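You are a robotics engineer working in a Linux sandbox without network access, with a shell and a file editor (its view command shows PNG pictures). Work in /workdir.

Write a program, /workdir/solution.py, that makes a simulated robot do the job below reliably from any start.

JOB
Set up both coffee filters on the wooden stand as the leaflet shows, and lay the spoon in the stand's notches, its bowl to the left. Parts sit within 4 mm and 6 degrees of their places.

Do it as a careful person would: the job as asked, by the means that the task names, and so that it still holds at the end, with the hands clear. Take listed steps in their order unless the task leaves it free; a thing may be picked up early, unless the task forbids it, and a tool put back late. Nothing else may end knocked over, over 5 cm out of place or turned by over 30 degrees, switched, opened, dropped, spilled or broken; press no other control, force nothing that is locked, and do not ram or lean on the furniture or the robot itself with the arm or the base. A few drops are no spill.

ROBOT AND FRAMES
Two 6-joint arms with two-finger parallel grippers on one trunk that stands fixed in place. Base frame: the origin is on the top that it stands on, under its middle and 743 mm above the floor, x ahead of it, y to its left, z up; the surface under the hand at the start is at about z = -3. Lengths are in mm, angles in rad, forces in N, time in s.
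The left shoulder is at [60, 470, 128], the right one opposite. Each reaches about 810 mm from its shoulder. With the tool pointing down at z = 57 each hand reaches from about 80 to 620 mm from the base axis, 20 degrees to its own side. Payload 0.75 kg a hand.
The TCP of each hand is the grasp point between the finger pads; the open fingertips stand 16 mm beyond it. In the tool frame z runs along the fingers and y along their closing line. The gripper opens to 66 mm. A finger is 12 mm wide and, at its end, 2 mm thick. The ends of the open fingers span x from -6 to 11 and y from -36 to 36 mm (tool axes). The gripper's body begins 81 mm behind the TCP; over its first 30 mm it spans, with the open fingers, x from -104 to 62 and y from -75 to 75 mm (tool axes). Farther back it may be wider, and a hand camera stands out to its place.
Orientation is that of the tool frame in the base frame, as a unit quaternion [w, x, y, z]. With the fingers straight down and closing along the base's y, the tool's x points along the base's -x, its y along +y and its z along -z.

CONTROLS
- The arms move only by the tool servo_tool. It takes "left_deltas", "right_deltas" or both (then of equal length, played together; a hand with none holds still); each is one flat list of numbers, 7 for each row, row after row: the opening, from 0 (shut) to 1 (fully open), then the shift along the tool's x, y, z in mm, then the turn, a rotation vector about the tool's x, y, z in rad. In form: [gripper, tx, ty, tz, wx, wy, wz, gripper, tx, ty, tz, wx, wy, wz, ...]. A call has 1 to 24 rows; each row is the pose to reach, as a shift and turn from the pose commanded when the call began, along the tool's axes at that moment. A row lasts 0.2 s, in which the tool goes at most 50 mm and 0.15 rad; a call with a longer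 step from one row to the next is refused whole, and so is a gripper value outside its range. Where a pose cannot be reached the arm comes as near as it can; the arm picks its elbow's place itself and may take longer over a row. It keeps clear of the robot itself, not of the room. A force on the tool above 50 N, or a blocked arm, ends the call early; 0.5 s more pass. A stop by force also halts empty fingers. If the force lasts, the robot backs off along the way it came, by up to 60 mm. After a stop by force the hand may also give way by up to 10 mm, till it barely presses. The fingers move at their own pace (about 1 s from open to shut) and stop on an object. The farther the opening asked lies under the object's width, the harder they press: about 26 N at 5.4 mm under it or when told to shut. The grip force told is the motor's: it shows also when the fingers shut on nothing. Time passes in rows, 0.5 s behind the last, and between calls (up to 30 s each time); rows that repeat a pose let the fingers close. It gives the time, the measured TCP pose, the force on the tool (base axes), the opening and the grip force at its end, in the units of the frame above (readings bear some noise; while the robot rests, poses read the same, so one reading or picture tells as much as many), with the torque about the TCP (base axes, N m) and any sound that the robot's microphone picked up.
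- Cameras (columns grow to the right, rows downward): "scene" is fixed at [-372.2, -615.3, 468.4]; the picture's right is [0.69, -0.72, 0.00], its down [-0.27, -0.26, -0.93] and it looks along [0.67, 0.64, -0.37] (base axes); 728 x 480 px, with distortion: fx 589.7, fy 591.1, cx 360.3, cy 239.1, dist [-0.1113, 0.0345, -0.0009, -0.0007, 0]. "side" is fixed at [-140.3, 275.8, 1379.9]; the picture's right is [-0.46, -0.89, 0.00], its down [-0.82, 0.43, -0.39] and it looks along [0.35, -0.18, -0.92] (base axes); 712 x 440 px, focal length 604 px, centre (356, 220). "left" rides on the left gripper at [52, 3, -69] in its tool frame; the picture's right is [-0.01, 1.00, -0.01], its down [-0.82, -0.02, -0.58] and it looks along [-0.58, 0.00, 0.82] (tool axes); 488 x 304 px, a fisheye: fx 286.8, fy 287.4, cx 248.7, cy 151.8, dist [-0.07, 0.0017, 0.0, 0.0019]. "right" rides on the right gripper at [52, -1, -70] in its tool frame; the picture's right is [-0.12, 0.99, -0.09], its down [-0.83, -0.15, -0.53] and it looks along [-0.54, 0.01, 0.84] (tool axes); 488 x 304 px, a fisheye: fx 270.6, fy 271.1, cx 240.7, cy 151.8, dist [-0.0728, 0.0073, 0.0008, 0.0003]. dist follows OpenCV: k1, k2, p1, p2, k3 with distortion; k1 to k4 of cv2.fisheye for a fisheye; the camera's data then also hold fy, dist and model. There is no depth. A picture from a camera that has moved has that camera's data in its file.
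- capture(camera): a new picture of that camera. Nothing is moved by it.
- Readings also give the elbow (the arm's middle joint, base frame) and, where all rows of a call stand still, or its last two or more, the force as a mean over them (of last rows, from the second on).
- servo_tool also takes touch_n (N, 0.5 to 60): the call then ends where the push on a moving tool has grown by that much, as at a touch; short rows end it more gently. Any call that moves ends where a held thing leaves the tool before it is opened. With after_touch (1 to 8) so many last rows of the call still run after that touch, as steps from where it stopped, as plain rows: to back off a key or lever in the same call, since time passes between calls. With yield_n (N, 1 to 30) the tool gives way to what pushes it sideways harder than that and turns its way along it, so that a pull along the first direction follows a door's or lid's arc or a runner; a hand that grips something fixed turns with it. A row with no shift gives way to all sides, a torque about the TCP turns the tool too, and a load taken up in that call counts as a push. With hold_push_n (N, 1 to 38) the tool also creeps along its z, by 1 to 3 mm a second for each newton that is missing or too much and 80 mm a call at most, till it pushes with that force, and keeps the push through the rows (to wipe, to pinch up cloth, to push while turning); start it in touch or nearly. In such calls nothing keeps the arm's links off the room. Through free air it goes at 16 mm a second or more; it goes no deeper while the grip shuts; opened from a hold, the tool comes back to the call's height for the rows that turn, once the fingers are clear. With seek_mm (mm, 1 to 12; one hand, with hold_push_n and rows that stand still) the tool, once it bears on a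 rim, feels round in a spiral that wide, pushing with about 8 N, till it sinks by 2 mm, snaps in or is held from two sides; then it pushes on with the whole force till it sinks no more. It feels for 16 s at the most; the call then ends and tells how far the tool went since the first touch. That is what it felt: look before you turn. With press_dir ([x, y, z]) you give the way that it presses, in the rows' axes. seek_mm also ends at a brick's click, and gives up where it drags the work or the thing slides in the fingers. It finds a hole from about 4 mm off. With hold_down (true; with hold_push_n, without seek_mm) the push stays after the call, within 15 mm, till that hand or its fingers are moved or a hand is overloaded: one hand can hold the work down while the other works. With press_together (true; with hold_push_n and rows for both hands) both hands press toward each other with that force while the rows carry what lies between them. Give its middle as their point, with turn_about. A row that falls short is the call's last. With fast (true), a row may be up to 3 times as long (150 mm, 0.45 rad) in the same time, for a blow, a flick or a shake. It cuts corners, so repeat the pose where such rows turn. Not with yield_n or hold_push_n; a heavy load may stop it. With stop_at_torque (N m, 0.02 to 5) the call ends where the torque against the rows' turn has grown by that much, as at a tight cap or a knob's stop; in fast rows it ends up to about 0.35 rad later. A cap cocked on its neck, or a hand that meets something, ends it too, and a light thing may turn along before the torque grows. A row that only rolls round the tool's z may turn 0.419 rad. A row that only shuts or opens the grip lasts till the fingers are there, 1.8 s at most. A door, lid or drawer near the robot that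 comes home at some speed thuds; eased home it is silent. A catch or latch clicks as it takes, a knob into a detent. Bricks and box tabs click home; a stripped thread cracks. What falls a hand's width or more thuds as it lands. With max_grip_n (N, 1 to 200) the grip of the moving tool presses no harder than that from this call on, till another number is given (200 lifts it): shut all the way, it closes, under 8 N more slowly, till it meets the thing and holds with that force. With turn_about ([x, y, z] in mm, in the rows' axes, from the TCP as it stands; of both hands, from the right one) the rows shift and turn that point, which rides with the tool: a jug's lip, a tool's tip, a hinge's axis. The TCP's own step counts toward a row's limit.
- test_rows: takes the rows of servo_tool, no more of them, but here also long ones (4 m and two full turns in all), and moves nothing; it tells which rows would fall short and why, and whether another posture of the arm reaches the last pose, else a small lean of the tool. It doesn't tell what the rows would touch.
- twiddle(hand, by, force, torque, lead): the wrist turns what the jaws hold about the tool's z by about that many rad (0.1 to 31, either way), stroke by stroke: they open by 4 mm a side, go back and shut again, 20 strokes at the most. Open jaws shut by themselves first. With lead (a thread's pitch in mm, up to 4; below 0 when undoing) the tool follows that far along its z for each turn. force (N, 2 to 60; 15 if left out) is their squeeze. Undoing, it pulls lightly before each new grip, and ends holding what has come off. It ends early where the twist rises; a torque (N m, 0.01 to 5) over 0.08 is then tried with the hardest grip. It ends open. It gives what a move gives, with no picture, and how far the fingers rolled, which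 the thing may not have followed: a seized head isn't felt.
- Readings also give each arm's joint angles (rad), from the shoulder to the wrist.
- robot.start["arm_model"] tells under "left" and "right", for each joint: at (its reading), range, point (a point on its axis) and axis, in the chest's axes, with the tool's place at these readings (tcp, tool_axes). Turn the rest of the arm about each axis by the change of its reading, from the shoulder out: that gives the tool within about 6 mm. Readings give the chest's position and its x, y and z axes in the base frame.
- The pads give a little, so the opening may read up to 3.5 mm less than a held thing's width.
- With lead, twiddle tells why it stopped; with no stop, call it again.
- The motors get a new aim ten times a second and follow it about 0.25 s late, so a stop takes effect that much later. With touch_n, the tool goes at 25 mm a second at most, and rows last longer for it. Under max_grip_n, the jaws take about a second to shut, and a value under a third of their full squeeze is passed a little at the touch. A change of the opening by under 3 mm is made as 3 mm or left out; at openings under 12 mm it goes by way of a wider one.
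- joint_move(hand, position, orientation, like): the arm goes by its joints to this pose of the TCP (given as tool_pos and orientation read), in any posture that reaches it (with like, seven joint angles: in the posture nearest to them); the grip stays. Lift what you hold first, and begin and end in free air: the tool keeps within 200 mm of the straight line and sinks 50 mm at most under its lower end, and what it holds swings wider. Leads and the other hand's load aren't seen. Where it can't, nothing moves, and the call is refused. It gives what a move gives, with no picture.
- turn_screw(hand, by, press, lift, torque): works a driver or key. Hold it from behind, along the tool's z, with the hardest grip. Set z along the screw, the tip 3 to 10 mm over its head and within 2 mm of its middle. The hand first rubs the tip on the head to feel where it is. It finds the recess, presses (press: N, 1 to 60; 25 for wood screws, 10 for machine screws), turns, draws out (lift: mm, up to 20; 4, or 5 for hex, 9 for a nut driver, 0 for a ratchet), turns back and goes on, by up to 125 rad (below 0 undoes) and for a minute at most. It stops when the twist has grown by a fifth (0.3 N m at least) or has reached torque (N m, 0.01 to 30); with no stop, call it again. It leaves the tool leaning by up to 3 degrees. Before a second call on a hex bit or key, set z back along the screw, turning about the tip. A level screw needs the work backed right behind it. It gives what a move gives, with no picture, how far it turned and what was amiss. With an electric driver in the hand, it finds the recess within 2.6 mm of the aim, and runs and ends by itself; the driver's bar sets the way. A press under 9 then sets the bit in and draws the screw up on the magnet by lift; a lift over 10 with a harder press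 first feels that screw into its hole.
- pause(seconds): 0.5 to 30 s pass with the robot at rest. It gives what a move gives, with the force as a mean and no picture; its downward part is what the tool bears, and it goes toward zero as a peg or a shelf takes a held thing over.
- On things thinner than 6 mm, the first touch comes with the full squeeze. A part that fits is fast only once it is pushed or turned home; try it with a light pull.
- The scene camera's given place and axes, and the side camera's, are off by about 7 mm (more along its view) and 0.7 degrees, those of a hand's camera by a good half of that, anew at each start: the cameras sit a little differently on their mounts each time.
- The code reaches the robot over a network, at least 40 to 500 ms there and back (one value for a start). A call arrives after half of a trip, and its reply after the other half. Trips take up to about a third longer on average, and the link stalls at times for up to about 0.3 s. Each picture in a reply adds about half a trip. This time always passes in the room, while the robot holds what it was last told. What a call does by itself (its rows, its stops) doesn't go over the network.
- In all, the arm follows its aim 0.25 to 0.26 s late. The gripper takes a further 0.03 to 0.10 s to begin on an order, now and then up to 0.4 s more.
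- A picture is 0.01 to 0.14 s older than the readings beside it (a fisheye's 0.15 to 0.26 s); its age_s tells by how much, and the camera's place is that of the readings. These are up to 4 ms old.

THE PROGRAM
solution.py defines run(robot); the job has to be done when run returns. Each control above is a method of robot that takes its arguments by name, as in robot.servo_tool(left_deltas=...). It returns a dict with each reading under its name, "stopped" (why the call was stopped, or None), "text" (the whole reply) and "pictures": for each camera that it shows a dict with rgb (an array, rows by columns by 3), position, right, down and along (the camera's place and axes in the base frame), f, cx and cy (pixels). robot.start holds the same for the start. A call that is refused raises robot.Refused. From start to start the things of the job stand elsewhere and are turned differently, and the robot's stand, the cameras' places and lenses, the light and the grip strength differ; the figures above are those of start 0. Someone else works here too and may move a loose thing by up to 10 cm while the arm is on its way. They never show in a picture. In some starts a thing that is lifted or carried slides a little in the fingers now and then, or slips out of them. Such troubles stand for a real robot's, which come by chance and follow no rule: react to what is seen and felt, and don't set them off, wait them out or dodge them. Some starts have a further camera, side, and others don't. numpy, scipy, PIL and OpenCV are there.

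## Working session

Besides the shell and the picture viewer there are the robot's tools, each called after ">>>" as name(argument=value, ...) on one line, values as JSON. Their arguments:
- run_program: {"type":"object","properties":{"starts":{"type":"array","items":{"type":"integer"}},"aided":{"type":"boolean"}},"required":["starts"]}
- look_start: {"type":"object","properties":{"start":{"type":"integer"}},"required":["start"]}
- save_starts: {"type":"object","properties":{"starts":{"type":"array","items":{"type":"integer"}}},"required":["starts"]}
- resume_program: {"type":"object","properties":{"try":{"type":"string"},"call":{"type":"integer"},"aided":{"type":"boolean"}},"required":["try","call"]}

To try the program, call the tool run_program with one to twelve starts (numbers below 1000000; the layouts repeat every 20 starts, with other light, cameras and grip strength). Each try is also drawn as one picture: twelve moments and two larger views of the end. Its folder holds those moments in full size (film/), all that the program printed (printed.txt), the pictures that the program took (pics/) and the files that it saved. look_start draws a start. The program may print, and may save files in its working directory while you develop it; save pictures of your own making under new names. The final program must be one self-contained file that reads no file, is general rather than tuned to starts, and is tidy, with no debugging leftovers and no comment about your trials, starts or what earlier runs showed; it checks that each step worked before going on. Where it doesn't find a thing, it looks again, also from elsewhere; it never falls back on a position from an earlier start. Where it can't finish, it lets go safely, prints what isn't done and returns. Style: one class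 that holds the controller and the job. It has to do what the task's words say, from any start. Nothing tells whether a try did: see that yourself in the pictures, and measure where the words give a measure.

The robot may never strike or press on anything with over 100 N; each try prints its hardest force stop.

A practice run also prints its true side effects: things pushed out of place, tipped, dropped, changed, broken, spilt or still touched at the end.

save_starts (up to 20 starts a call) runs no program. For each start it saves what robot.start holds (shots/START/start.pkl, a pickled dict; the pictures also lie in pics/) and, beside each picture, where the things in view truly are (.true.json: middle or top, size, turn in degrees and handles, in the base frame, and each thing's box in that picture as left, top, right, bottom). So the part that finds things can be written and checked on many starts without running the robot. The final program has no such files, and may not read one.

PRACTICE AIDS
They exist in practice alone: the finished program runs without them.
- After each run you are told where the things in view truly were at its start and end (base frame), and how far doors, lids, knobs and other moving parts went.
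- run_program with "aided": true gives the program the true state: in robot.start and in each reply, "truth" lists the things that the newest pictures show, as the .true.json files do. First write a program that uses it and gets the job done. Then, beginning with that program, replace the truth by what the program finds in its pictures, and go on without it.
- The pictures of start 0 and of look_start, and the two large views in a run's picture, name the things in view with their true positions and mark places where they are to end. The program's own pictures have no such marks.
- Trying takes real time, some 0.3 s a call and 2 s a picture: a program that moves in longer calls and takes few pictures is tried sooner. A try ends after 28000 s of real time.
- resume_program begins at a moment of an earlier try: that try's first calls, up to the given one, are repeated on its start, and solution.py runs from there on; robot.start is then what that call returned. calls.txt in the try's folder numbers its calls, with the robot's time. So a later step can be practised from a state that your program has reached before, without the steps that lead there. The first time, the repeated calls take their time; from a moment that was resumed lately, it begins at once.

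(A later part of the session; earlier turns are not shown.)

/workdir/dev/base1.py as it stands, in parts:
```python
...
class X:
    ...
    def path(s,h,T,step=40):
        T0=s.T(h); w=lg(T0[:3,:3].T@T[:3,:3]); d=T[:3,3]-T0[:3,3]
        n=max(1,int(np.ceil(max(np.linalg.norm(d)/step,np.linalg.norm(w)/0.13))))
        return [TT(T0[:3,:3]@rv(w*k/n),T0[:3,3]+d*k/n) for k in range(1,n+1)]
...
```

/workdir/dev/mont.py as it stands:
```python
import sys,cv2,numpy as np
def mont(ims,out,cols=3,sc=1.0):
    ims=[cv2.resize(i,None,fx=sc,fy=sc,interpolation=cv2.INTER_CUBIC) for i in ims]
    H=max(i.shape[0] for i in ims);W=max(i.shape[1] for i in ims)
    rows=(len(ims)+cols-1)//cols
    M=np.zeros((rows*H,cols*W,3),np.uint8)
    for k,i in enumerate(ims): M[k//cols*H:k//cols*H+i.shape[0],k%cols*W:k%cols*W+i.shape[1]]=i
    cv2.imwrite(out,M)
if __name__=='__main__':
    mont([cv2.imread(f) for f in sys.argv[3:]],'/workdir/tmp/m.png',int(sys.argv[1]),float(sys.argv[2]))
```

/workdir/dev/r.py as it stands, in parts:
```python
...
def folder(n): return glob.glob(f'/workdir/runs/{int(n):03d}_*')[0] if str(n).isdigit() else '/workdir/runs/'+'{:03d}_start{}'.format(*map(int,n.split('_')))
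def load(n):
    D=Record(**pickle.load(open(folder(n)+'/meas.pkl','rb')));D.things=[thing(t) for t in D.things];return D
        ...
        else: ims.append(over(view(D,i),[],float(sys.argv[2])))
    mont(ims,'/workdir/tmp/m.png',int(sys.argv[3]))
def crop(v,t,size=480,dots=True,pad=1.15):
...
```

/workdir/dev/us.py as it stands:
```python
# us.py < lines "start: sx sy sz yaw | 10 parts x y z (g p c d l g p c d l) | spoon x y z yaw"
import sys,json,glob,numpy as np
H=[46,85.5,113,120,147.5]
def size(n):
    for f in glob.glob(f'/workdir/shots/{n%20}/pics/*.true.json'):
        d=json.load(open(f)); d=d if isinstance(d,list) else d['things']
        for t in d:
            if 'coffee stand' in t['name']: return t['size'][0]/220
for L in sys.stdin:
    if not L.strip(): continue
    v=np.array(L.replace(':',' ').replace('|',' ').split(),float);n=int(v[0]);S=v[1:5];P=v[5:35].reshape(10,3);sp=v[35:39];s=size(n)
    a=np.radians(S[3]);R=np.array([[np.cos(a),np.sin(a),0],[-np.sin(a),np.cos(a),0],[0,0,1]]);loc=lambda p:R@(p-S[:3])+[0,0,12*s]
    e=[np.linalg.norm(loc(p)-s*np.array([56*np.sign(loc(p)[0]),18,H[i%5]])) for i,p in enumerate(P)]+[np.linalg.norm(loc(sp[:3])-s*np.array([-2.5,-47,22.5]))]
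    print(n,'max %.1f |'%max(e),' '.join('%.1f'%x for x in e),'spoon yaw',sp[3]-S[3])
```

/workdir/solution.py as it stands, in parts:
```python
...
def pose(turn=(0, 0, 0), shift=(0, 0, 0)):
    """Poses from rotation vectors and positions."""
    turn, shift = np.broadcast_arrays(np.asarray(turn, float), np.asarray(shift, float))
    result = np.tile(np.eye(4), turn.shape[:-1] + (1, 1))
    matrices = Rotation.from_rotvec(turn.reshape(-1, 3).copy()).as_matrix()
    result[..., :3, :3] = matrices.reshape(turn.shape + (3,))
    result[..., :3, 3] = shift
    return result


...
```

>>> run_program(starts=[112,113,114,115,116,117,118,119,120,121,122,123], aided=false)

```text
start 112: the program ran to its end; ended at 2207 s after 1190 calls; force stops 0; side effects: none; picture: runs/035_start112/film.png
truly, at the start (base frame, mm): wooden coffee stand middle [398.0, 78.0, 17.0], turned 92.0 degrees; coffee glass middle [105.0, 241.0, 32.0], turned 9.0 degrees; filter plate middle [406.0, 499.0, 7.0], turned -106.0 degrees; filter cup middle [383.0, 316.0, 33.0], turned 22.0 degrees; coffee press disc middle [301.0, 318.0, 21.0], turned -141.0 degrees; filter lid middle [234.0, 413.0, 18.0], turned -43.0 degrees; coffee glass middle [313.0, -267.0, 32.0], turned -82.0 degrees; filter plate middle [218.0, -144.0, 7.0], turned 33.0 degrees; filter cup middle [449.0, -258.0, 24.0], turned -13.0 degrees; coffee press disc middle [220.0, -7.0, 18.0], turned -107.0 degrees; filter lid middle [392.0, -137.0, 18.0], turned 13.0 degrees; coffee spoon middle [282.0, 132.0, 23.0], turned 111.0 degrees; coffee set leaflet middle [599.0, 179.0, 128.0], turned -84.0 degrees; white board middle [352.0, 136.0, 1.0], turned -85.0 degrees; spoon rest middle [272.0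, 158.0, 15.0], turned 111.0 degrees
truly, at the end (base frame, mm): wooden coffee stand middle [396.0, 79.0, 17.0], turned -88.0 degrees; coffee glass middle [411.0, 137.0, 51.0], turned 9.0 degrees; filter plate middle [411.0, 137.0, 91.0], turned -104.0 degrees; filter cup middle [411.0, 136.0, 118.0], turned 23.0 degrees; coffee press disc middle [412.0, 135.0, 125.0], turned -139.0 degrees; filter lid middle [412.0, 136.0, 153.0], turned -40.0 degrees; coffee glass middle [415.0, 24.0, 51.0], turned -78.0 degrees; filter plate middle [416.0, 24.0, 91.0], turned 40.0 degrees; filter cup middle [416.0, 24.0, 118.0], turned -11.0 degrees; coffee press disc middle [417.0, 24.0, 125.0], turned -30.0 degrees; filter lid middle [416.0, 24.0, 153.0], turned 150.0 degrees; coffee spoon middle [350.0, 80.0, 28.0], turned -88.0 degrees; red gift box left lid wing middle [314.0, -728.0, -3.0], turned to 0.0 degrees (shut 90.0, open 0.0); red gift box left inner wall middle [152.0, -659.0, -3.0], turned to -0.0 degrees (shut 90.0, open 0.0); red gift box left back ear middle [236.0, -728.0, -3.0], turned to 0.0 degrees (shut 90.0, open 0.0); red gift box left wall top middle [155.0, -691.0, -3.0], turned to -0.0 degrees (shut 90.0, open 0.0)
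truly, parts that move: red gift box left lid wing turns from 90 (shut) to 0 (open) degrees: 0 at the start, 0 to 0 on the way, 0 at the end; red gift box left inner wall turns from 90 (shut) to 0 (open) degrees: -0 at the start, -0 to -0 on the way, -0 at the end; red gift box tuck flap turns from 90 (shut) to 0 (open) degrees: -0 at the start, -0 to -0 on the way, -0 at the end; red gift box left back ear turns from 90 (shut) to 0 (open) degrees: 0 at the start, 0 to 0 on the way, 0 at the end; red gift box left wall top turns from 90 (shut) to 0 (open) degrees: -0 at the start, -0 to -0 on the way, -0 at the end; red gift box left outer wall turns from 90 (shut) to 0 (open) degrees: -0 at the start, -0 to -0 on the way, -0 at the end; light switch rocker turns from -7 (shut) to 7 (open) degrees: 7 at the start, 7 to 7 on the way, 7 at the end
Trouble: the glass was not where it should be.
Trouble: the lid cannot be set down as it is held.

start 113: the program ran to its end; ended at 1926 s after 1095 calls; force stops 0; side effects: none; picture: runs/035_start113/film.png
truly, at the start (base frame, mm): wooden coffee stand middle [313.0, 45.0, 16.0], turned -85.0 degrees; coffee glass middle [314.0, 219.0, 41.0], turned 139.0 degrees; filter plate middle [246.0, 372.0, 12.0], turned 83.0 degrees; filter cup middle [76.0, 202.0, 23.0], turned -166.0 degrees; coffee press disc middle [119.0, 341.0, 20.0], turned 63.0 degrees; filter lid middle [217.0, 261.0, 16.0], turned -160.0 degrees; coffee glass middle [15.0, -138.0, 31.0], turned 52.0 degrees; filter plate middle [456.0, -283.0, 9.0], turned -58.0 degrees; filter cup middle [251.0, -349.0, 23.0], turned 137.0 degrees; coffee press disc middle [193.0, -264.0, 20.0], turned -101.0 degrees; filter lid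 middle [261.0, -188.0, 16.0], turned 78.0 degrees; coffee spoon middle [193.0, 29.0, 22.0], turned 84.0 degrees; coffee set leaflet middle [527.0, 75.0, 126.0], turned -84.0 degrees; white board middle [274.0, 41.0, -1.0], turned -85.0 degrees; spoon rest middle [196.0, 57.0, 13.0], turned 84.0 degrees
truly, at the end (base frame, mm): wooden coffee stand middle [314.0, 44.0, 16.0], turned -85.0 degrees; coffee glass middle [326.0, 105.0, 51.0], turned 143.0 degrees; filter plate middle [326.0, 105.0, 92.0], turned -26.0 degrees; filter cup middle [327.0, 104.0, 121.0], turned -160.0 degrees; coffee press disc middle [327.0, 104.0, 128.0], turned 68.0 degrees; filter lid middle [328.0, 104.0, 157.0], turned -156.0 degrees; coffee glass middle [337.0, -13.0, 51.0], turned 56.0 degrees; filter plate middle [337.0, -13.0, 92.0], turned 7.0 degrees; filter cup middle [337.0, -12.0, 121.0], turned 141.0 degrees; coffee press disc middle [338.0, -12.0, 128.0], turned -98.0 degrees; filter lid middle [337.0, -11.0, 157.0], turned 82.0 degrees; coffee spoon middle [266.0, 41.0, 27.0], turned -85.0 degrees; light switch rocker middle [609.0, 594.0, 497.0], turned to 7.0 degrees (shut -7.0, open 7.0); red gift box left lid wing middle [236.0, -803.0, -5.0], turned to 0.0 degrees (shut 90.0, open 0.0)
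truly, parts that move: red gift box left lid wing turns from 90 (shut) to 0 (open) degrees: 0 at the start, 0 to 0 on the way, 0 at the end; light switch rocker turns from -7 (shut) to 7 (open) degrees: 7 at the start, 7 to 7 on the way, 7 at the end; red gift box left inner wall turns from 90 (shut) to 0 (open) degrees: -0 at the start, -0 to -0 on the way, -0 at the end
Trouble: the cup was not where it should be.
Trouble: the lid does not sit right.

start 114: the program ran to its end; ended at 1647 s after 956 calls; force stops 0; side effects: none; picture: runs/035_start114/film.png
truly, at the start (base frame, mm): wooden coffee stand middle [280.0, 5.0, 17.0], turned -84.0 degrees; coffee glass middle [-9.0, 115.0, 31.0], turned 165.0 degrees; filter plate middle [277.0, 364.0, 7.0], turned -98.0 degrees; filter cup middle [195.0, 185.0, 33.0], turned -159.0 degrees; coffee press disc middle [93.0, 94.0, 21.0], turned 64.0 degrees; filter lid middle [174.0, 266.0, 18.0], turned -103.0 degrees; coffee glass middle [168.0, -144.0, 41.0], turned 118.0 degrees; filter plate middle [362.0, -269.0, 15.0], turned -57.0 degrees; filter cup middle [157.0, -253.0, 33.0], turned 24.0 degrees; coffee press disc middle [55.0, -105.0, 11.0], turned 55.0 degrees; filter lid middle [237.0, -374.0, 13.0], turned 173.0 degrees; coffee spoon middle [162.0, -14.0, 23.0], turned 78.0 degrees; coffee set leaflet middle [501.0, -17.0, 128.0], turned -83.0 degrees; white board middle [241.0, -10.0, 0.0], turned -83.0 degrees; spoon rest middle [167.0, 12.0, 15.0], turned 78.0 degrees
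truly, at the end (base frame, mm): wooden coffee stand middle [280.0, 5.0, 17.0], turned -84.0 degrees; coffee glass middle [292.0, 63.0, 51.0], turned 169.0 degrees; filter plate middle [293.0, 63.0, 90.0], turned -107.0 degrees; filter cup middle [293.0, 63.0, 117.0], turned -155.0 degrees; coffee press disc middle [294.0, 63.0, 124.0], turned 70.0 degrees; filter lid middle [293.0, 63.0, 151.0], turned -95.0 degrees; coffee glass middle [303.0, -49.0, 51.0], turned 124.0 degrees; filter plate middle [302.0, -48.0, 90.0], turned -55.0 degrees; filter cup middle [303.0, -48.0, 117.0], turned 30.0 degrees; coffee press disc middle [304.0, -47.0, 124.0], turned 60.0 degrees; filter lid middle [303.0, -47.0, 151.0], turned -92.0 degrees; coffee spoon middle [234.0, 2.0, 28.0], turned -84.0 degrees; light switch rocker middle [560.0, 553.0, 498.0], turned to 7.0 degrees (shut -7.0, open 7.0)
truly, parts that move: light switch rocker turns from -7 (shut) to 7 (open) degrees: 7 at the start, 7 to 7 on the way, 7 at the end
Trouble: the spoon does not sit right.

start 115: the program ran to its end; ended at 1676 s after 897 calls; force stops 0; side effects: none; picture: runs/035_start115/film.png
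truly, at the start (base frame, mm): wooden coffee stand middle [357.0, -47.0, 13.0], turned -88.0 degrees; coffee glass middle [319.0, 168.0, 39.0], turned -52.0 degrees; filter plate middle [449.0, 316.0, 7.0], turned 103.0 degrees; filter cup middle [166.0, -57.0, 26.0], turned -83.0 degrees; coffee press disc middle [233.0, 188.0, 18.0], turned 19.0 degrees; filter lid middle [285.0, 303.0, 14.0], turned 110.0 degrees; coffee glass middle [108.0, -153.0, 30.0], turned 173.0 degrees; filter plate middle [394.0, -376.0, 11.0], turned -137.0 degrees; filter cup middle [247.0, -165.0, 31.0], turned -163.0 degrees; coffee press disc middle [190.0, 104.0, 18.0], turned 99.0 degrees; filter lid middle [252.0, -323.0, 14.0], turned 86.0 degrees; coffee spoon middle [241.0, -37.0, 20.0], turned 82.0 degrees; white board middle [319.0, -35.0, -4.0], turned -87.0 degrees; spoon rest middle [245.0, -7.0, 11.0], turned 82.0 degrees; coffee set leaflet middle [577.0, -41.0, 124.0], turned -83.0 degrees
truly, at the end (base frame, mm): wooden coffee stand middle [357.0, -47.0, 13.0], turned -88.0 degrees; coffee glass middle [373.0, 14.0, 50.0], turned -50.0 degrees; filter plate middle [373.0, 13.0, 92.0], turned -14.0 degrees; filter cup middle [375.0, 13.0, 122.0], turned -21.0 degrees; coffee press disc middle [375.0, 13.0, 129.0], turned 21.0 degrees; filter lid middle [374.0, 14.0, 159.0], turned 111.0 degrees; coffee glass middle [378.0, -106.0, 50.0], turned 175.0 degrees; filter plate middle [377.0, -106.0, 92.0], turned -133.0 degrees; filter cup middle [378.0, -106.0, 122.0], turned -160.0 degrees; coffee press disc middle [378.0, -107.0, 129.0], turned 102.0 degrees; filter lid middle [377.0, -106.0, 159.0], turned 87.0 degrees; coffee spoon middle [306.0, -45.0, 25.0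], turned -88.0 degrees; light switch rocker middle [679.0, 502.0, 494.0], turned to 7.0 degrees (shut -7.0, open 7.0)
truly, parts that move: light switch rocker turns from -7 (shut) to 7 (open) degrees: 7 at the start, 7 to 7 on the way, 7 at the end

start 116: the program ran to its end; ended at 2468 s after 1289 calls; force stops 0; side effects: none; picture: runs/035_start116/film.png
truly, at the start (base frame, mm): wooden coffee stand middle [392.0, 33.0, 19.0], turned -100.0 degrees; coffee glass middle [393.0, 283.0, 45.0], turned -13.0 degrees; filter plate middle [424.0, 415.0, 8.0], turned 43.0 degrees; filter cup middle [197.0, 303.0, 27.0], turned -23.0 degrees; coffee press disc middle [190.0, -69.0, 20.0], turned -153.0 degrees; filter lid middle [537.0, 304.0, 10.0], turned -67.0 degrees; coffee glass middle [108.0, -320.0, 35.0], turned -44.0 degrees; filter plate middle [452.0, -265.0, 17.0], turned -92.0 degrees; filter cup middle [156.0, -202.0, 27.0], turned -141.0 degrees; coffee press disc middle [334.0, -319.0, 21.0], turned -120.0 degrees; filter lid middle [315.0, -156.0, 20.0], turned 127.0 degrees; coffee spoon middle [270.0, 36.0, 26.0], turned 74.0 degrees; spoon rest middle [278.0, 65.0, 17.0], turned 74.0 degrees; white board middle [347.0, 36.0, 2.0], turned -95.0 degrees; coffee set leaflet middle [616.0, 16.0, 129.0], turned -94.0 degrees
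truly, at the end (base frame, mm): wooden coffee stand middle [392.0, 32.0, 19.0], turned -100.0 degrees; coffee glass middle [421.0, 88.0, 56.0], turned -7.0 degrees; filter plate middle [421.0, 88.0, 98.0], turned -27.0 degrees; filter cup middle [420.0, 88.0, 128.0], turned -16.0 degrees; coffee press disc middle [421.0, 87.0, 135.0], turned -59.0 degrees; filter lid middle [420.0, 87.0, 165.0], turned -61.0 degrees; coffee glass middle [400.0, -30.0, 56.0], turned 172.0 degrees; filter plate middle [400.0, -30.0, 98.0], turned -86.0 degrees; filter cup middle [401.0, -30.0, 128.0], turned -134.0 degrees; coffee press disc middle [400.0, -30.0, 135.0], turned 8.0 degrees; filter lid middle [401.0, -31.0, 165.0], turned 132.0 degrees; coffee spoon middle [343.0, 43.0, 31.0], turned -101.0 degrees
truly, parts that move: red gift box left inner wall turns from 90 (shut) to 0 (open) degrees: -0 at the start, -0 to -0 on the way, -0 at the end; red gift box left wall top turns from 90 (shut) to 0 (open) degrees: -0 at the start, -0 to -0 on the way, -0 at the end; light switch rocker turns from -7 (shut) to 7 (open) degrees: 7 at the start, 7 to 7 on the way, 7 at the end
Trouble: the lid does not sit right.

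start 117: the program ran to its end; ended at 1974 s after 1173 calls; force stops 0; side effects: none; picture: runs/035_start117/film.png
truly, at the start (base frame, mm): wooden coffee stand middle [379.0, 13.0, 19.0], turned -90.0 degrees; coffee glass middle [351.0, 193.0, 42.0], turned -78.0 degrees; filter plate middle [295.0, 306.0, 17.0], turned 0.0 degrees; filter cup middle [264.0, 196.0, 35.0], turned -1.0 degrees; coffee press disc middle [78.0, 285.0, 13.0], turned 113.0 degrees; filter lid middle [156.0, 194.0, 10.0], turned 97.0 degrees; coffee glass middle [413.0, -156.0, 42.0], turned 176.0 degrees; filter plate middle [400.0, -347.0, 14.0], turned -168.0 degrees; filter cup middle [318.0, -236.0, 35.0], turned -50.0 degrees; coffee press disc middle [204.0, -209.0, 19.0], turned 63.0 degrees; filter lid middle [226.0, -303.0, 19.0], turned -45.0 degrees; coffee spoon middle [260.0, -5.0, 25.0], turned -82.0 degrees; white board middle [338.0, 7.0, 3.0], turned -86.0 degrees; spoon rest middle [263.0, -32.0, 17.0], turned -82.0 degrees; coffee set leaflet middle [609.0, -6.0, 130.0], turned -87.0 degrees
truly, at the end (base frame, mm): wooden coffee stand middle [379.0, 13.0, 19.0], turned -90.0 degrees; coffee glass middle [397.0, 68.0, 52.0], turned -79.0 degrees; filter plate middle [397.0, 67.0, 91.0], turned -1.0 degrees; filter cup middle [396.0, 68.0, 117.0], turned 1.0 degrees; coffee press disc middle [396.0, 68.0, 124.0], turned 114.0 degrees; filter lid middle [397.0, 68.0, 151.0], turned 97.0 degrees; coffee glass middle [398.0, -42.0, 52.0], turned 170.0 degrees; filter plate middle [398.0, -41.0, 91.0], turned -15.0 degrees; filter cup middle [398.0, -41.0, 117.0], turned -51.0 degrees; coffee press disc middle [398.0, -41.0, 124.0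], turned -15.0 degrees; filter lid middle [398.0, -41.0, 151.0], turned -45.0 degrees; coffee spoon middle [334.0, 15.0, 30.0], turned -89.0 degrees
truly, parts that move: light switch rocker turns from -7 (shut) to 7 (open) degrees: 7 at the start, 7 to 7 on the way, 7 at the end
Trouble: the glass was not where it should be.
Trouble: the glass was not where it should be.

start 118: the program ran to its end; ended at 1944 s after 1098 calls; force stops 0; side effects: none; picture: runs/035_start118/film.png
truly, at the start (base frame, mm): wooden coffee stand middle [365.0, -33.0, 21.0], turned -89.0 degrees; coffee glass middle [266.0, 244.0, 43.0], turned 60.0 degrees; filter plate middle [473.0, 276.0, 18.0], turned -111.0 degrees; filter cup middle [309.0, 135.0, 35.0], turned 177.0 degrees; coffee press disc middle [479.0, 376.0, 14.0], turned 176.0 degrees; filter lid middle [191.0, 290.0, 13.0], turned -62.0 degrees; coffee glass middle [403.0, -183.0, 43.0], turned 11.0 degrees; filter plate middle [422.0, -338.0, 18.0], turned 29.0 degrees; filter cup middle [171.0, -246.0, 31.0], turned 161.0 degrees; coffee press disc middle [309.0, -219.0, 24.0], turned 144.0 degrees; filter lid middle [167.0, -345.0, 17.0], turned 124.0 degrees; coffee spoon middle [258.0, -39.0, 26.0], turned 80.0 degrees; spoon rest middle [263.0, -14.0, 18.0], turned 80.0 degrees; white board middle [331.0, -36.0, 5.0], turned -93.0 degrees; coffee set leaflet middle [600.0, -65.0, 132.0], turned -94.0 degrees
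truly, at the end (base frame, mm): wooden coffee stand middle [365.0, -33.0, 21.0], turned -89.0 degrees; coffee glass middle [380.0, 19.0, 52.0], turned 60.0 degrees; filter plate middle [381.0, 19.0, 88.0], turned -111.0 degrees; filter cup middle [380.0, 19.0, 114.0], turned 177.0 degrees; coffee press disc middle [381.0, 17.0, 120.0], turned 114.0 degrees; filter lid middle [380.0, 18.0, 146.0], turned -62.0 degrees; coffee glass middle [382.0, -85.0, 52.0], turned 11.0 degrees; filter plate middle [383.0, -85.0, 88.0], turned 27.0 degrees; filter cup middle [383.0, -84.0, 114.0], turned 73.0 degrees; coffee press disc middle [384.0, -84.0, 120.0], turned 144.0 degrees; filter lid middle [383.0, -84.0, 146.0], turned 21.0 degrees; coffee spoon middle [322.0, -31.0, 31.0], turned -89.0 degrees
truly, parts that move: light switch rocker turns from -7 (shut) to 7 (open) degrees: 7 at the start, 7 to 7 on the way, 7 at the end

start 119: the program ran to its end; ended at 1405 s after 872 calls; force stops 0; side effects: none; picture: runs/035_start119/film.png
truly, at the start (base frame, mm): wooden coffee stand middle [305.0, -14.0, 14.0], turned -91.0 degrees; coffee glass middle [53.0, 138.0, 28.0], turned 60.0 degrees; filter plate middle [403.0, 326.0, 9.0], turned -179.0 degrees; filter cup middle [360.0, 193.0, 29.0], turned 17.0 degrees; coffee press disc middle [129.0, -108.0, 18.0], turned -76.0 degrees; filter lid middle [167.0, 368.0, 5.0], turned 121.0 degrees; coffee glass middle [306.0, -176.0, 37.0], turned 86.0 degrees; filter plate middle [294.0, -318.0, 12.0], turned -83.0 degrees; filter cup middle [168.0, -227.0, 29.0], turned -39.0 degrees; coffee press disc middle [30.0, -105.0, 9.0], turned -27.0 degrees; filter lid middle [152.0, -327.0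, 15.0], turned -161.0 degrees; coffee spoon middle [176.0, -3.0, 20.0], turned 89.0 degrees; coffee set leaflet middle [515.0, -18.0, 126.0], turned -91.0 degrees; white board middle [266.0, -13.0, -2.0], turned -91.0 degrees; spoon rest middle [177.0, 23.0, 12.0], turned 89.0 degrees
truly, at the end (base frame, mm): wooden coffee stand middle [306.0, -14.0, 14.0], turned -91.0 degrees; coffee glass middle [323.0, 40.0, 46.0], turned 60.0 degrees; filter plate middle [324.0, 39.0, 84.0], turned 21.0 degrees; filter cup middle [324.0, 38.0, 110.0], turned 17.0 degrees; coffee press disc middle [325.0, 39.0, 117.0], turned -78.0 degrees; filter lid middle [325.0, 39.0, 143.0], turned -12.0 degrees; coffee glass middle [323.0, -69.0, 46.0], turned 84.0 degrees; filter plate middle [323.0, -68.0, 84.0], turned -92.0 degrees; filter cup middle [323.0, -68.0, 110.0], turned -39.0 degrees; coffee press disc middle [323.0, -67.0, 117.0], turned -25.0 degrees; filter lid middle [324.0, -68.0, 143.0], turned -161.0 degrees; coffee spoon middle [262.0, -10.0, 25.0], turned -91.0 degrees; light switch rocker middle [662.0, 499.0, 496.0], turned to 7.0 degrees (shut -7.0, open 7.0)
truly, parts that move: light switch rocker turns from -7 (shut) to 7 (open) degrees: 7 at the start, 7 to 7 on the way, 7 at the end

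start 120: the program ran to its end; ended at 1484 s after 862 calls; force stops 0; side effects: none; picture: runs/035_start120/film.png
truly, at the start (base frame, mm): wooden coffee stand middle [324.0, 5.0, 19.0], turned -93.0 degrees; coffee glass middle [143.0, 310.0, 36.0], turned -19.0 degrees; filter plate middle [380.0, 204.0, 16.0], turned 145.0 degrees; filter cup middle [311.0, 311.0, 34.0], turned 113.0 degrees; coffee press disc middle [442.0, 418.0, 13.0], turned -1.0 degrees; filter lid middle [226.0, 145.0, 19.0], turned -26.0 degrees; coffee glass middle [523.0, -280.0, 32.0], turned -49.0 degrees; filter plate middle [195.0, -356.0, 8.0], turned -15.0 degrees; filter cup middle [222.0, -236.0, 34.0], turned -4.0 degrees; coffee press disc middle [128.0, -249.0, 20.0], turned 174.0 degrees; filter lid middle [104.0, -159.0, 9.0], turned -45.0 degrees; coffee spoon middle [208.0, 7.0, 24.0], turned -94.0 degrees; white board middle [286.0, 7.0, 2.0], turned -93.0 degrees; coffee set leaflet middle [545.0, 9.0, 130.0], turned -95.0 degrees; spoon rest middle [206.0, -20.0, 16.0], turned -94.0 degrees
truly, at the end (base frame, mm): wooden coffee stand middle [324.0, 5.0, 19.0], turned -93.0 degrees; coffee glass middle [344.0, 60.0, 52.0], turned -65.0 degrees; filter plate middle [344.0, 60.0, 91.0], turned 141.0 degrees; filter cup middle [344.0, 58.0, 118.0], turned 109.0 degrees; coffee press disc middle [344.0, 57.0, 125.0], turned -3.0 degrees; filter lid middle [345.0, 59.0, 152.0], turned -28.0 degrees; coffee glass middle [338.0, -51.0, 52.0], turned -52.0 degrees; filter plate middle [338.0, -51.0, 91.0], turned -20.0 degrees; filter cup middle [339.0, -51.0, 118.0], turned -9.0 degrees; coffee press disc middle [339.0, -51.0, 125.0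], turned 65.0 degrees; filter lid middle [339.0, -50.0, 152.0], turned -48.0 degrees; coffee spoon middle [279.0, 10.0, 29.0], turned -93.0 degrees; light switch rocker middle [701.0, 504.0, 500.0], turned to 7.0 degrees (shut -7.0, open 7.0)
truly, parts that move: light switch rocker turns from -7 (shut) to 7 (open) degrees: 7 at the start, 7 to 7 on the way, 7 at the end; red gift box left inner wall turns from 90 (shut) to 0 (open) degrees: -0 at the start, -0 to -0 on the way, -0 at the end

start 121: the program ran to its end; ended at 1800 s after 998 calls; force stops 0; side effects: none; picture: runs/035_start121/film.png
truly, at the start (base frame, mm): wooden coffee stand middle [330.0, -71.0, 11.0], turned -92.0 degrees; coffee glass middle [395.0, 168.0, 34.0], turned -86.0 degrees; filter plate middle [333.0, 278.0, 1.0], turned 10.0 degrees; filter cup middle [124.0, 141.0, 16.0], turned -113.0 degrees; coffee press disc middle [0.0, 99.0, 5.0], turned -138.0 degrees; filter lid middle [278.0, 168.0, 12.0], turned -50.0 degrees; coffee glass middle [315.0, -325.0, 34.0], turned 53.0 degrees; filter plate middle [436.0, -397.0, 4.0], turned 17.0 degrees; filter cup middle [363.0, -249.0, 26.0], turned 29.0 degrees; coffee press disc middle [267.0, 96.0, 15.0], turned -132.0 degrees; filter lid middle [117.0, -280.0, 4.0], turned 92.0 degrees; coffee spoon middle [211.0, -71.0, 17.0], turned 90.0 degrees; coffee set leaflet middle [545.0, -102.0, 123.0], turned -92.0 degrees; white board middle [290.0, -70.0, -5.0], turned -92.0 degrees; spoon rest middle [211.0, -45.0, 9.0], turned 90.0 degrees
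truly, at the end (base frame, mm): wooden coffee stand middle [330.0, -72.0, 11.0], turned -92.0 degrees; coffee glass middle [349.0, -21.0, 43.0], turned -82.0 degrees; filter plate middle [348.0, -21.0, 80.0], turned -37.0 degrees; filter cup middle [348.0, -20.0, 105.0], turned -117.0 degrees; coffee press disc middle [348.0, -19.0, 112.0], turned -140.0 degrees; filter lid middle [348.0, -21.0, 137.0], turned -52.0 degrees; coffee glass middle [344.0, -124.0, 43.0], turned 53.0 degrees; filter plate middle [345.0, -124.0, 80.0], turned 1.0 degrees; filter cup middle [345.0, -123.0, 105.0], turned 27.0 degrees; coffee press disc middle [345.0, -125.0, 112.0], turned -136.0 degrees; filter lid middle [345.0, -124.0, 137.0], turned 89.0 degrees; coffee spoon middle [288.0, -67.0, 21.0], turned -92.0 degrees
truly, parts that move: light switch rocker turns from -7 (shut) to 7 (open) degrees: 7 at the start, 7 to 7 on the way, 7 at the end
Trouble: the cup was not where it should be.

start 122: the program ran to its end; ended at 1717 s after 976 calls; force stops 0; side effects: none; picture: runs/035_start122/film.png
truly, at the start (base frame, mm): wooden coffee stand middle [404.0, 35.0, 19.0], turned -99.0 degrees; coffee glass middle [371.0, 246.0, 45.0], turned -41.0 degrees; filter plate middle [495.0, 383.0, 8.0], turned -68.0 degrees; filter cup middle [229.0, 274.0, 33.0], turned 27.0 degrees; coffee press disc middle [177.0, 368.0, 14.0], turned 125.0 degrees; filter lid middle [388.0, 381.0, 15.0], turned -105.0 degrees; coffee glass middle [180.0, -71.0, 35.0], turned 121.0 degrees; filter plate middle [393.0, -342.0, 7.0], turned 141.0 degrees; filter cup middle [295.0, -122.0, 36.0], turned -121.0 degrees; coffee press disc middle [214.0, -340.0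, 14.0], turned 163.0 degrees; filter lid middle [166.0, -191.0, 10.0], turned 9.0 degrees; coffee spoon middle [280.0, 54.0, 25.0], turned 86.0 degrees; spoon rest middle [282.0, 83.0, 16.0], turned 86.0 degrees; white board middle [360.0, 41.0, 1.0], turned -94.0 degrees; coffee set leaflet middle [608.0, 10.0, 129.0], turned -94.0 degrees
truly, at the end (base frame, mm): wooden coffee stand middle [404.0, 35.0, 19.0], turned -99.0 degrees; coffee glass middle [432.0, 91.0, 55.0], turned -37.0 degrees; filter plate middle [431.0, 91.0, 98.0], turned -60.0 degrees; filter cup middle [432.0, 91.0, 127.0], turned 92.0 degrees; coffee press disc middle [432.0, 90.0, 135.0], turned -63.0 degrees; filter lid middle [431.0, 90.0, 164.0], turned 153.0 degrees; coffee glass middle [412.0, -28.0, 55.0], turned 127.0 degrees; filter plate middle [412.0, -29.0, 98.0], turned 141.0 degrees; filter cup middle [412.0, -28.0, 127.0], turned -115.0 degrees; coffee press disc middle [412.0, -27.0, 135.0], turned 44.0 degrees; filter lid middle [412.0, -28.0, 164.0], turned 15.0 degrees; coffee spoon middle [355.0, 45.0, 31.0], turned -100.0 degrees; red gift box left lid wing middle [183.0, -785.0, -2.0], turned to 0.0 degrees (shut 90.0, open 0.0)
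truly, parts that move: red gift box left lid wing turns from 90 (shut) to 0 (open) degrees: 0 at the start, 0 to 0 on the way, 0 at the end; light switch rocker turns from -7 (shut) to 7 (open) degrees: 7 at the start, 7 to 7 on the way, 7 at the end; red gift box left inner wall turns from 90 (shut) to 0 (open) degrees: -0 at the start, -0 to -0 on the way, -0 at the end; red gift box left wall top turns from 90 (shut) to 0 (open) degrees: -0 at the start, -0 to -0 on the way, -0 at the end

start 123: the program ran to its end; ended at 1736 s after 1081 calls; force stops 0; side effects: none; picture: runs/035_start123/film.png
truly, at the start (base frame, mm): wooden coffee stand middle [380.0, -6.0, 13.0], turned -87.0 degrees; coffee glass middle [441.0, 177.0, 38.0], turned 32.0 degrees; filter plate middle [477.0, 298.0, 7.0], turned 113.0 degrees; filter cup middle [367.0, 169.0, 29.0], turned 25.0 degrees; coffee press disc middle [182.0, 331.0, 14.0], turned -86.0 degrees; filter lid middle [192.0, 102.0, 10.0], turned 7.0 degrees; coffee glass middle [210.0, -366.0, 33.0], turned 145.0 degrees; filter plate middle [428.0, -186.0, 10.0], turned 7.0 degrees; filter cup middle [264.0, -146.0, 29.0], turned 36.0 degrees; coffee press disc middle [329.0, -394.0, 7.0], turned -104.0 degrees; filter lid middle [198.0, -269.0, 8.0], turned 6.0 degrees; coffee spoon middle [257.0, -11.0, 19.0], turned 93.0 degrees; spoon rest middle [255.0, 18.0, 10.0], turned 93.0 degrees; white board middle [344.0, -6.0, -5.0], turned -87.0 degrees; coffee set leaflet middle [608.0, 17.0, 123.0], turned -85.0 degrees
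truly, at the end (base frame, mm): wooden coffee stand middle [380.0, -6.0, 13.0], turned -87.0 degrees; coffee glass middle [395.0, 55.0, 48.0], turned 36.0 degrees; filter plate middle [395.0, 56.0, 90.0], turned 147.0 degrees; filter cup middle [395.0, 54.0, 119.0], turned 29.0 degrees; coffee press disc middle [396.0, 54.0, 127.0], turned 115.0 degrees; filter lid middle [396.0, 54.0, 156.0], turned 101.0 degrees; coffee glass middle [403.0, -64.0, 48.0], turned -89.0 degrees; filter plate middle [403.0, -64.0, 90.0], turned -50.0 degrees; filter cup middle [404.0, -64.0, 119.0], turned 41.0 degrees; coffee press disc middle [403.0, -65.0, 127.0], turned -100.0 degrees; filter lid middle [403.0, -64.0, 156.0], turned -34.0 degrees; coffee spoon middle [332.0, -8.0, 24.0], turned -87.0 degrees
truly, parts that move: light switch rocker turns from -7 (shut) to 7 (open) degrees: 7 at the start, 7 to 7 on the way, 7 at the end; red gift box left inner wall turns from 90 (shut) to 0 (open) degrees: -0 at the start, -0 to -0 on the way, -0 at the end
Trouble: the press disc does not sit right.
```

```bash
cd /workdir; python dev/us.py <<'E'
112: 396 79 17 -88|411 137 51 411 137 91 411 136 118 412 135 125 412 136 153 415 24 51 416 24 91 416 24 118 417 24 125 416 24 153|350 80 28 -88
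113: 314 44 16 -85|326 105 51 326 105 92 327 104 121 327 104 128 328 104 157 337 -13 51 337 -13 92 337 -12 121 338 -12 128 337 -11 157|266 41 27 -85
114: 280 5 17 -84|292 63 51 293 63 90 293 63 117 294 63 124 293 63 151 303 -49 51 302 -48 90 303 -48 117 304 -47 124 303 -47 151|234 2 28 -84
115: 357 -47 13 -88|373 14 50 373 13 92 375 13 122 375 13 129 374 14 159 378 -106 50 377 -106 92 378 -106 122 378 -107 129 377 -106 159|306 -45 25 -88
116: 392 32 19 -100|421 88 56 421 88 98 420 88 128 421 87 135 420 87 165 400 -30 56 400 -30 98 401 -30 128 400 -30 135 401 -31 165|343 43 31 -101
117: 379 13 19 -90|397 68 52 397 67 91 396 68 117 396 68 124 397 68 151 398 -42 52 398 -41 91 398 -41 117 398 -41 124 398 -41 151|334 15 30 -89
118: 365 -33 21 -89|380 19 52 381 19 88 380 19 114 381 17 120 380 18 146 382 -85 52 383 -85 88 383 -84 114 384 -84 120 383 -84 146|322 -31 31 -89
119: 306 -14 14 -91|323 40 46 324 39 84 324 38 110 325 39 117 325 39 143 323 -69 46 323 -68 84 323 -68 110 323 -67 117 324 -68 143|262 -10 25 -91
120: 324 5 19 -93|344 60 52 344 60 91 344 58 118 344 57 125 345 59 152 338 -51 52 338 -51 91 339 -51 118 339 -51 125 339 -50 152|279 10 29 -93
121: 330 -72 11 -92|349 -21 43 348 -21 80 348 -20 105 348 -19 112 348 -21 137 344 -124 43 345 -124 80 345 -123 105 345 -125 112 345 -124 137|288 -67 21 -92
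122: 404 35 19 -99|432 91 55 431 91 98 432 91 127 432 90 135 431 90 164 412 -28 55 412 -29 98 412 -28 127 412 -27 135 412 -28 164|355 45 31 -100
123: 380 -6 13 -87|395 55 48 395 56 90 395 54 119 396 54 127 396 54 156 403 -64 48 403 -64 90 404 -64 119 403 -65 127 403 -64 156|332 -8 24 -87
E
cmp solution.py runs/035_start112/solution.py && echo same
cd dev; python - <<'E'
# the look-round after a loss = five pictures in a row from survey height; show the picture just before it
from r import *
import os
ims=[]
for n in (112,113,117,121):
    f=folder(f'35_{n}');P=sorted((int(os.path.basename(p).split('_')[0]),p) for p in glob.glob(f+'/pics/*.json') if 'true' not in p);P=[p for p in P if p[0]>0]
    J=[json.load(open(p)) for _,p in P];pos=np.array([j['position'] for j in J]);rep=[norm(pos[:32]-p,axis=1).min()<12 for p in pos]
    for i in range(34,len(P)-4):
        if all(rep[i:i+4]) and not rep[i-1]:
            im=cv2.imread(P[i-1][1].replace('.json','.png'));cv2.putText(im,f'{n} call {P[i-1][0]}',(3,16),0,.6,(0,255,255),2);ims.append(im)
mont(ims,'/workdir/tmp/m.png',3)
ims=[]
for n in range(112,124):
    f=folder(f'35_{n}');P=sorted((int(os.path.basename(p).split('_')[0]),p) for p in glob.glob(f+'/pics/*.png'))
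    im=cv2.resize(cv2.imread(P[-7][1]),None,fx=.8,fy=.8)[::-1,::-1].copy();cv2.putText(im,str(n),(3,16),0,.6,(0,255,255),2);ims.append(im)
mont(ims,'/workdir/tmp/m2.png',4)
E
```

```text
112 max 1.8 | 1.7 1.8 1.1 0.6 0.6 1.0 0.6 0.3 1.1 0.6 1.2 spoon yaw 0.0
113 max 2.1 | 2.1 2.1 0.7 0.8 0.5 1.0 1.1 0.9 0.7 1.6 1.6 spoon yaw 0.0
114 max 2.5 | 1.3 1.7 1.7 2.5 1.7 1.1 1.5 0.6 1.3 1.2 1.0 spoon yaw 0.0
115 max 1.6 | 1.3 1.6 1.2 1.3 0.3 0.9 1.6 0.8 0.7 1.6 1.3 spoon yaw 0.0
116 max 1.8 | 0.7 0.5 1.6 0.9 1.8 0.9 0.8 0.9 0.8 0.9 0.9 spoon yaw -1.0
117 max 1.7 | 0.5 0.9 1.0 0.8 0.6 1.5 1.6 1.7 1.7 1.6 1.3 spoon yaw 1.0
118 max 2.1 | 0.8 0.9 0.7 2.1 1.2 0.9 1.1 0.6 1.7 0.6 0.7 spoon yaw 0.0
119 max 1.9 | 1.5 0.2 0.9 1.1 1.0 1.7 1.0 1.0 1.0 1.9 1.5 spoon yaw 0.0
120 max 2.1 | 1.2 1.2 1.1 2.1 0.5 0.9 0.8 0.3 0.3 0.9 1.0 spoon yaw 0.0
121 max 2.0 | 0.8 1.0 0.7 1.6 0.9 1.2 0.9 1.7 0.5 0.8 2.0 spoon yaw 0.0
122 max 2.4 | 0.7 1.5 0.7 1.4 2.0 1.9 2.4 1.8 1.7 1.8 1.0 spoon yaw -1.0
123 max 2.8 | 1.6 2.2 1.4 0.4 0.6 1.3 1.2 2.1 1.2 1.0 2.8 spoon yaw 0.0
same
```

View /workdir/tmp/m.png

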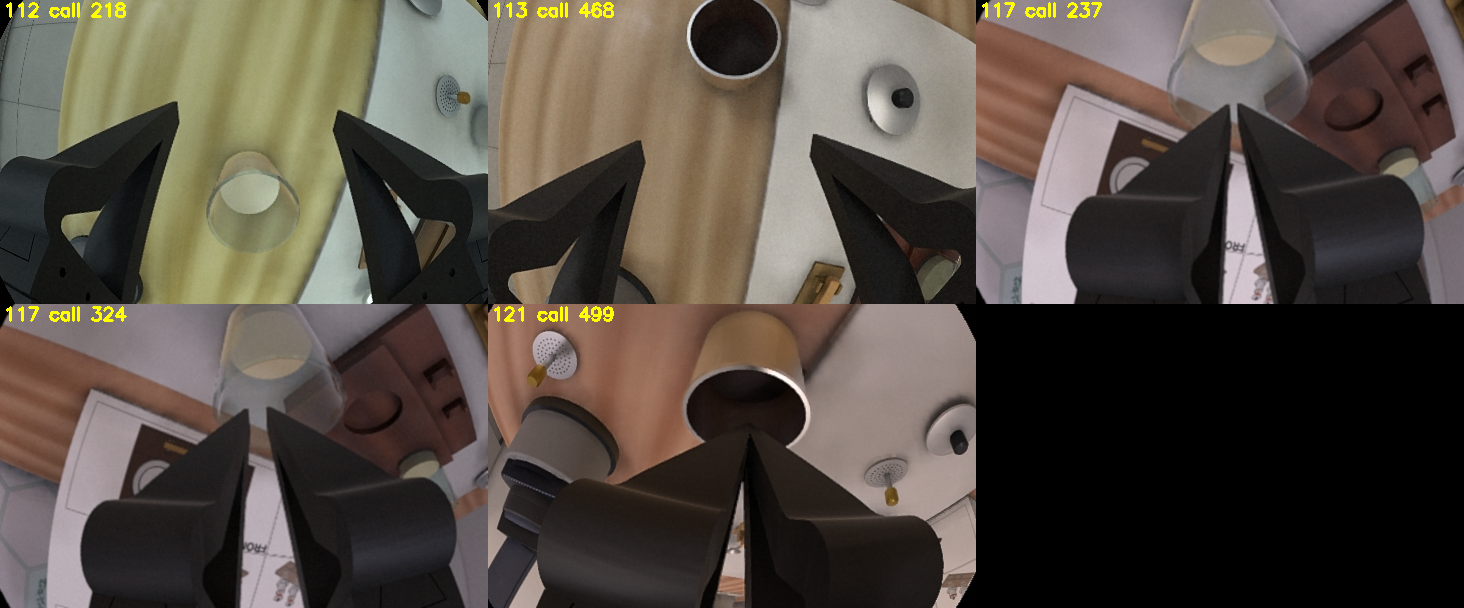

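View /workdir/tmp/m2.png

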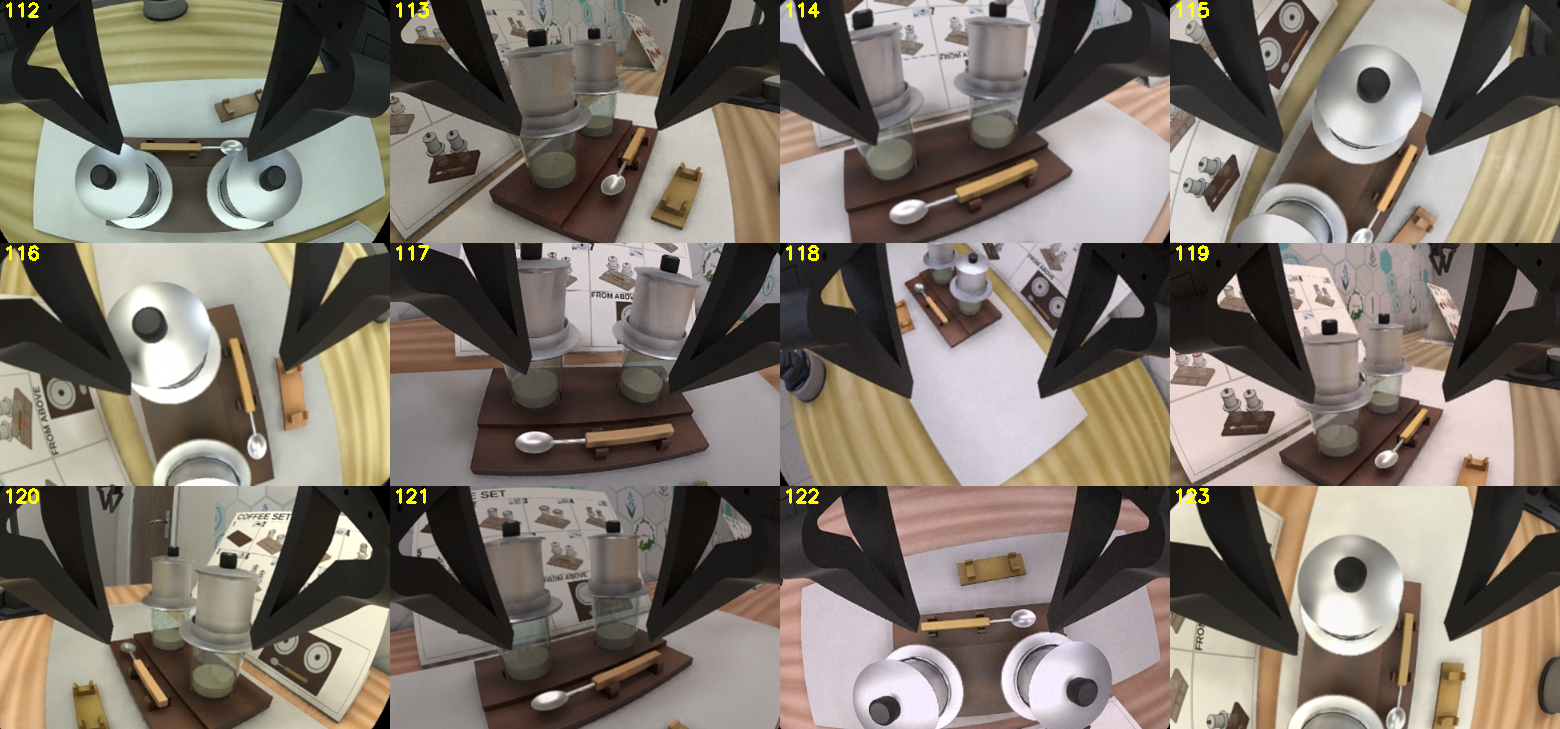

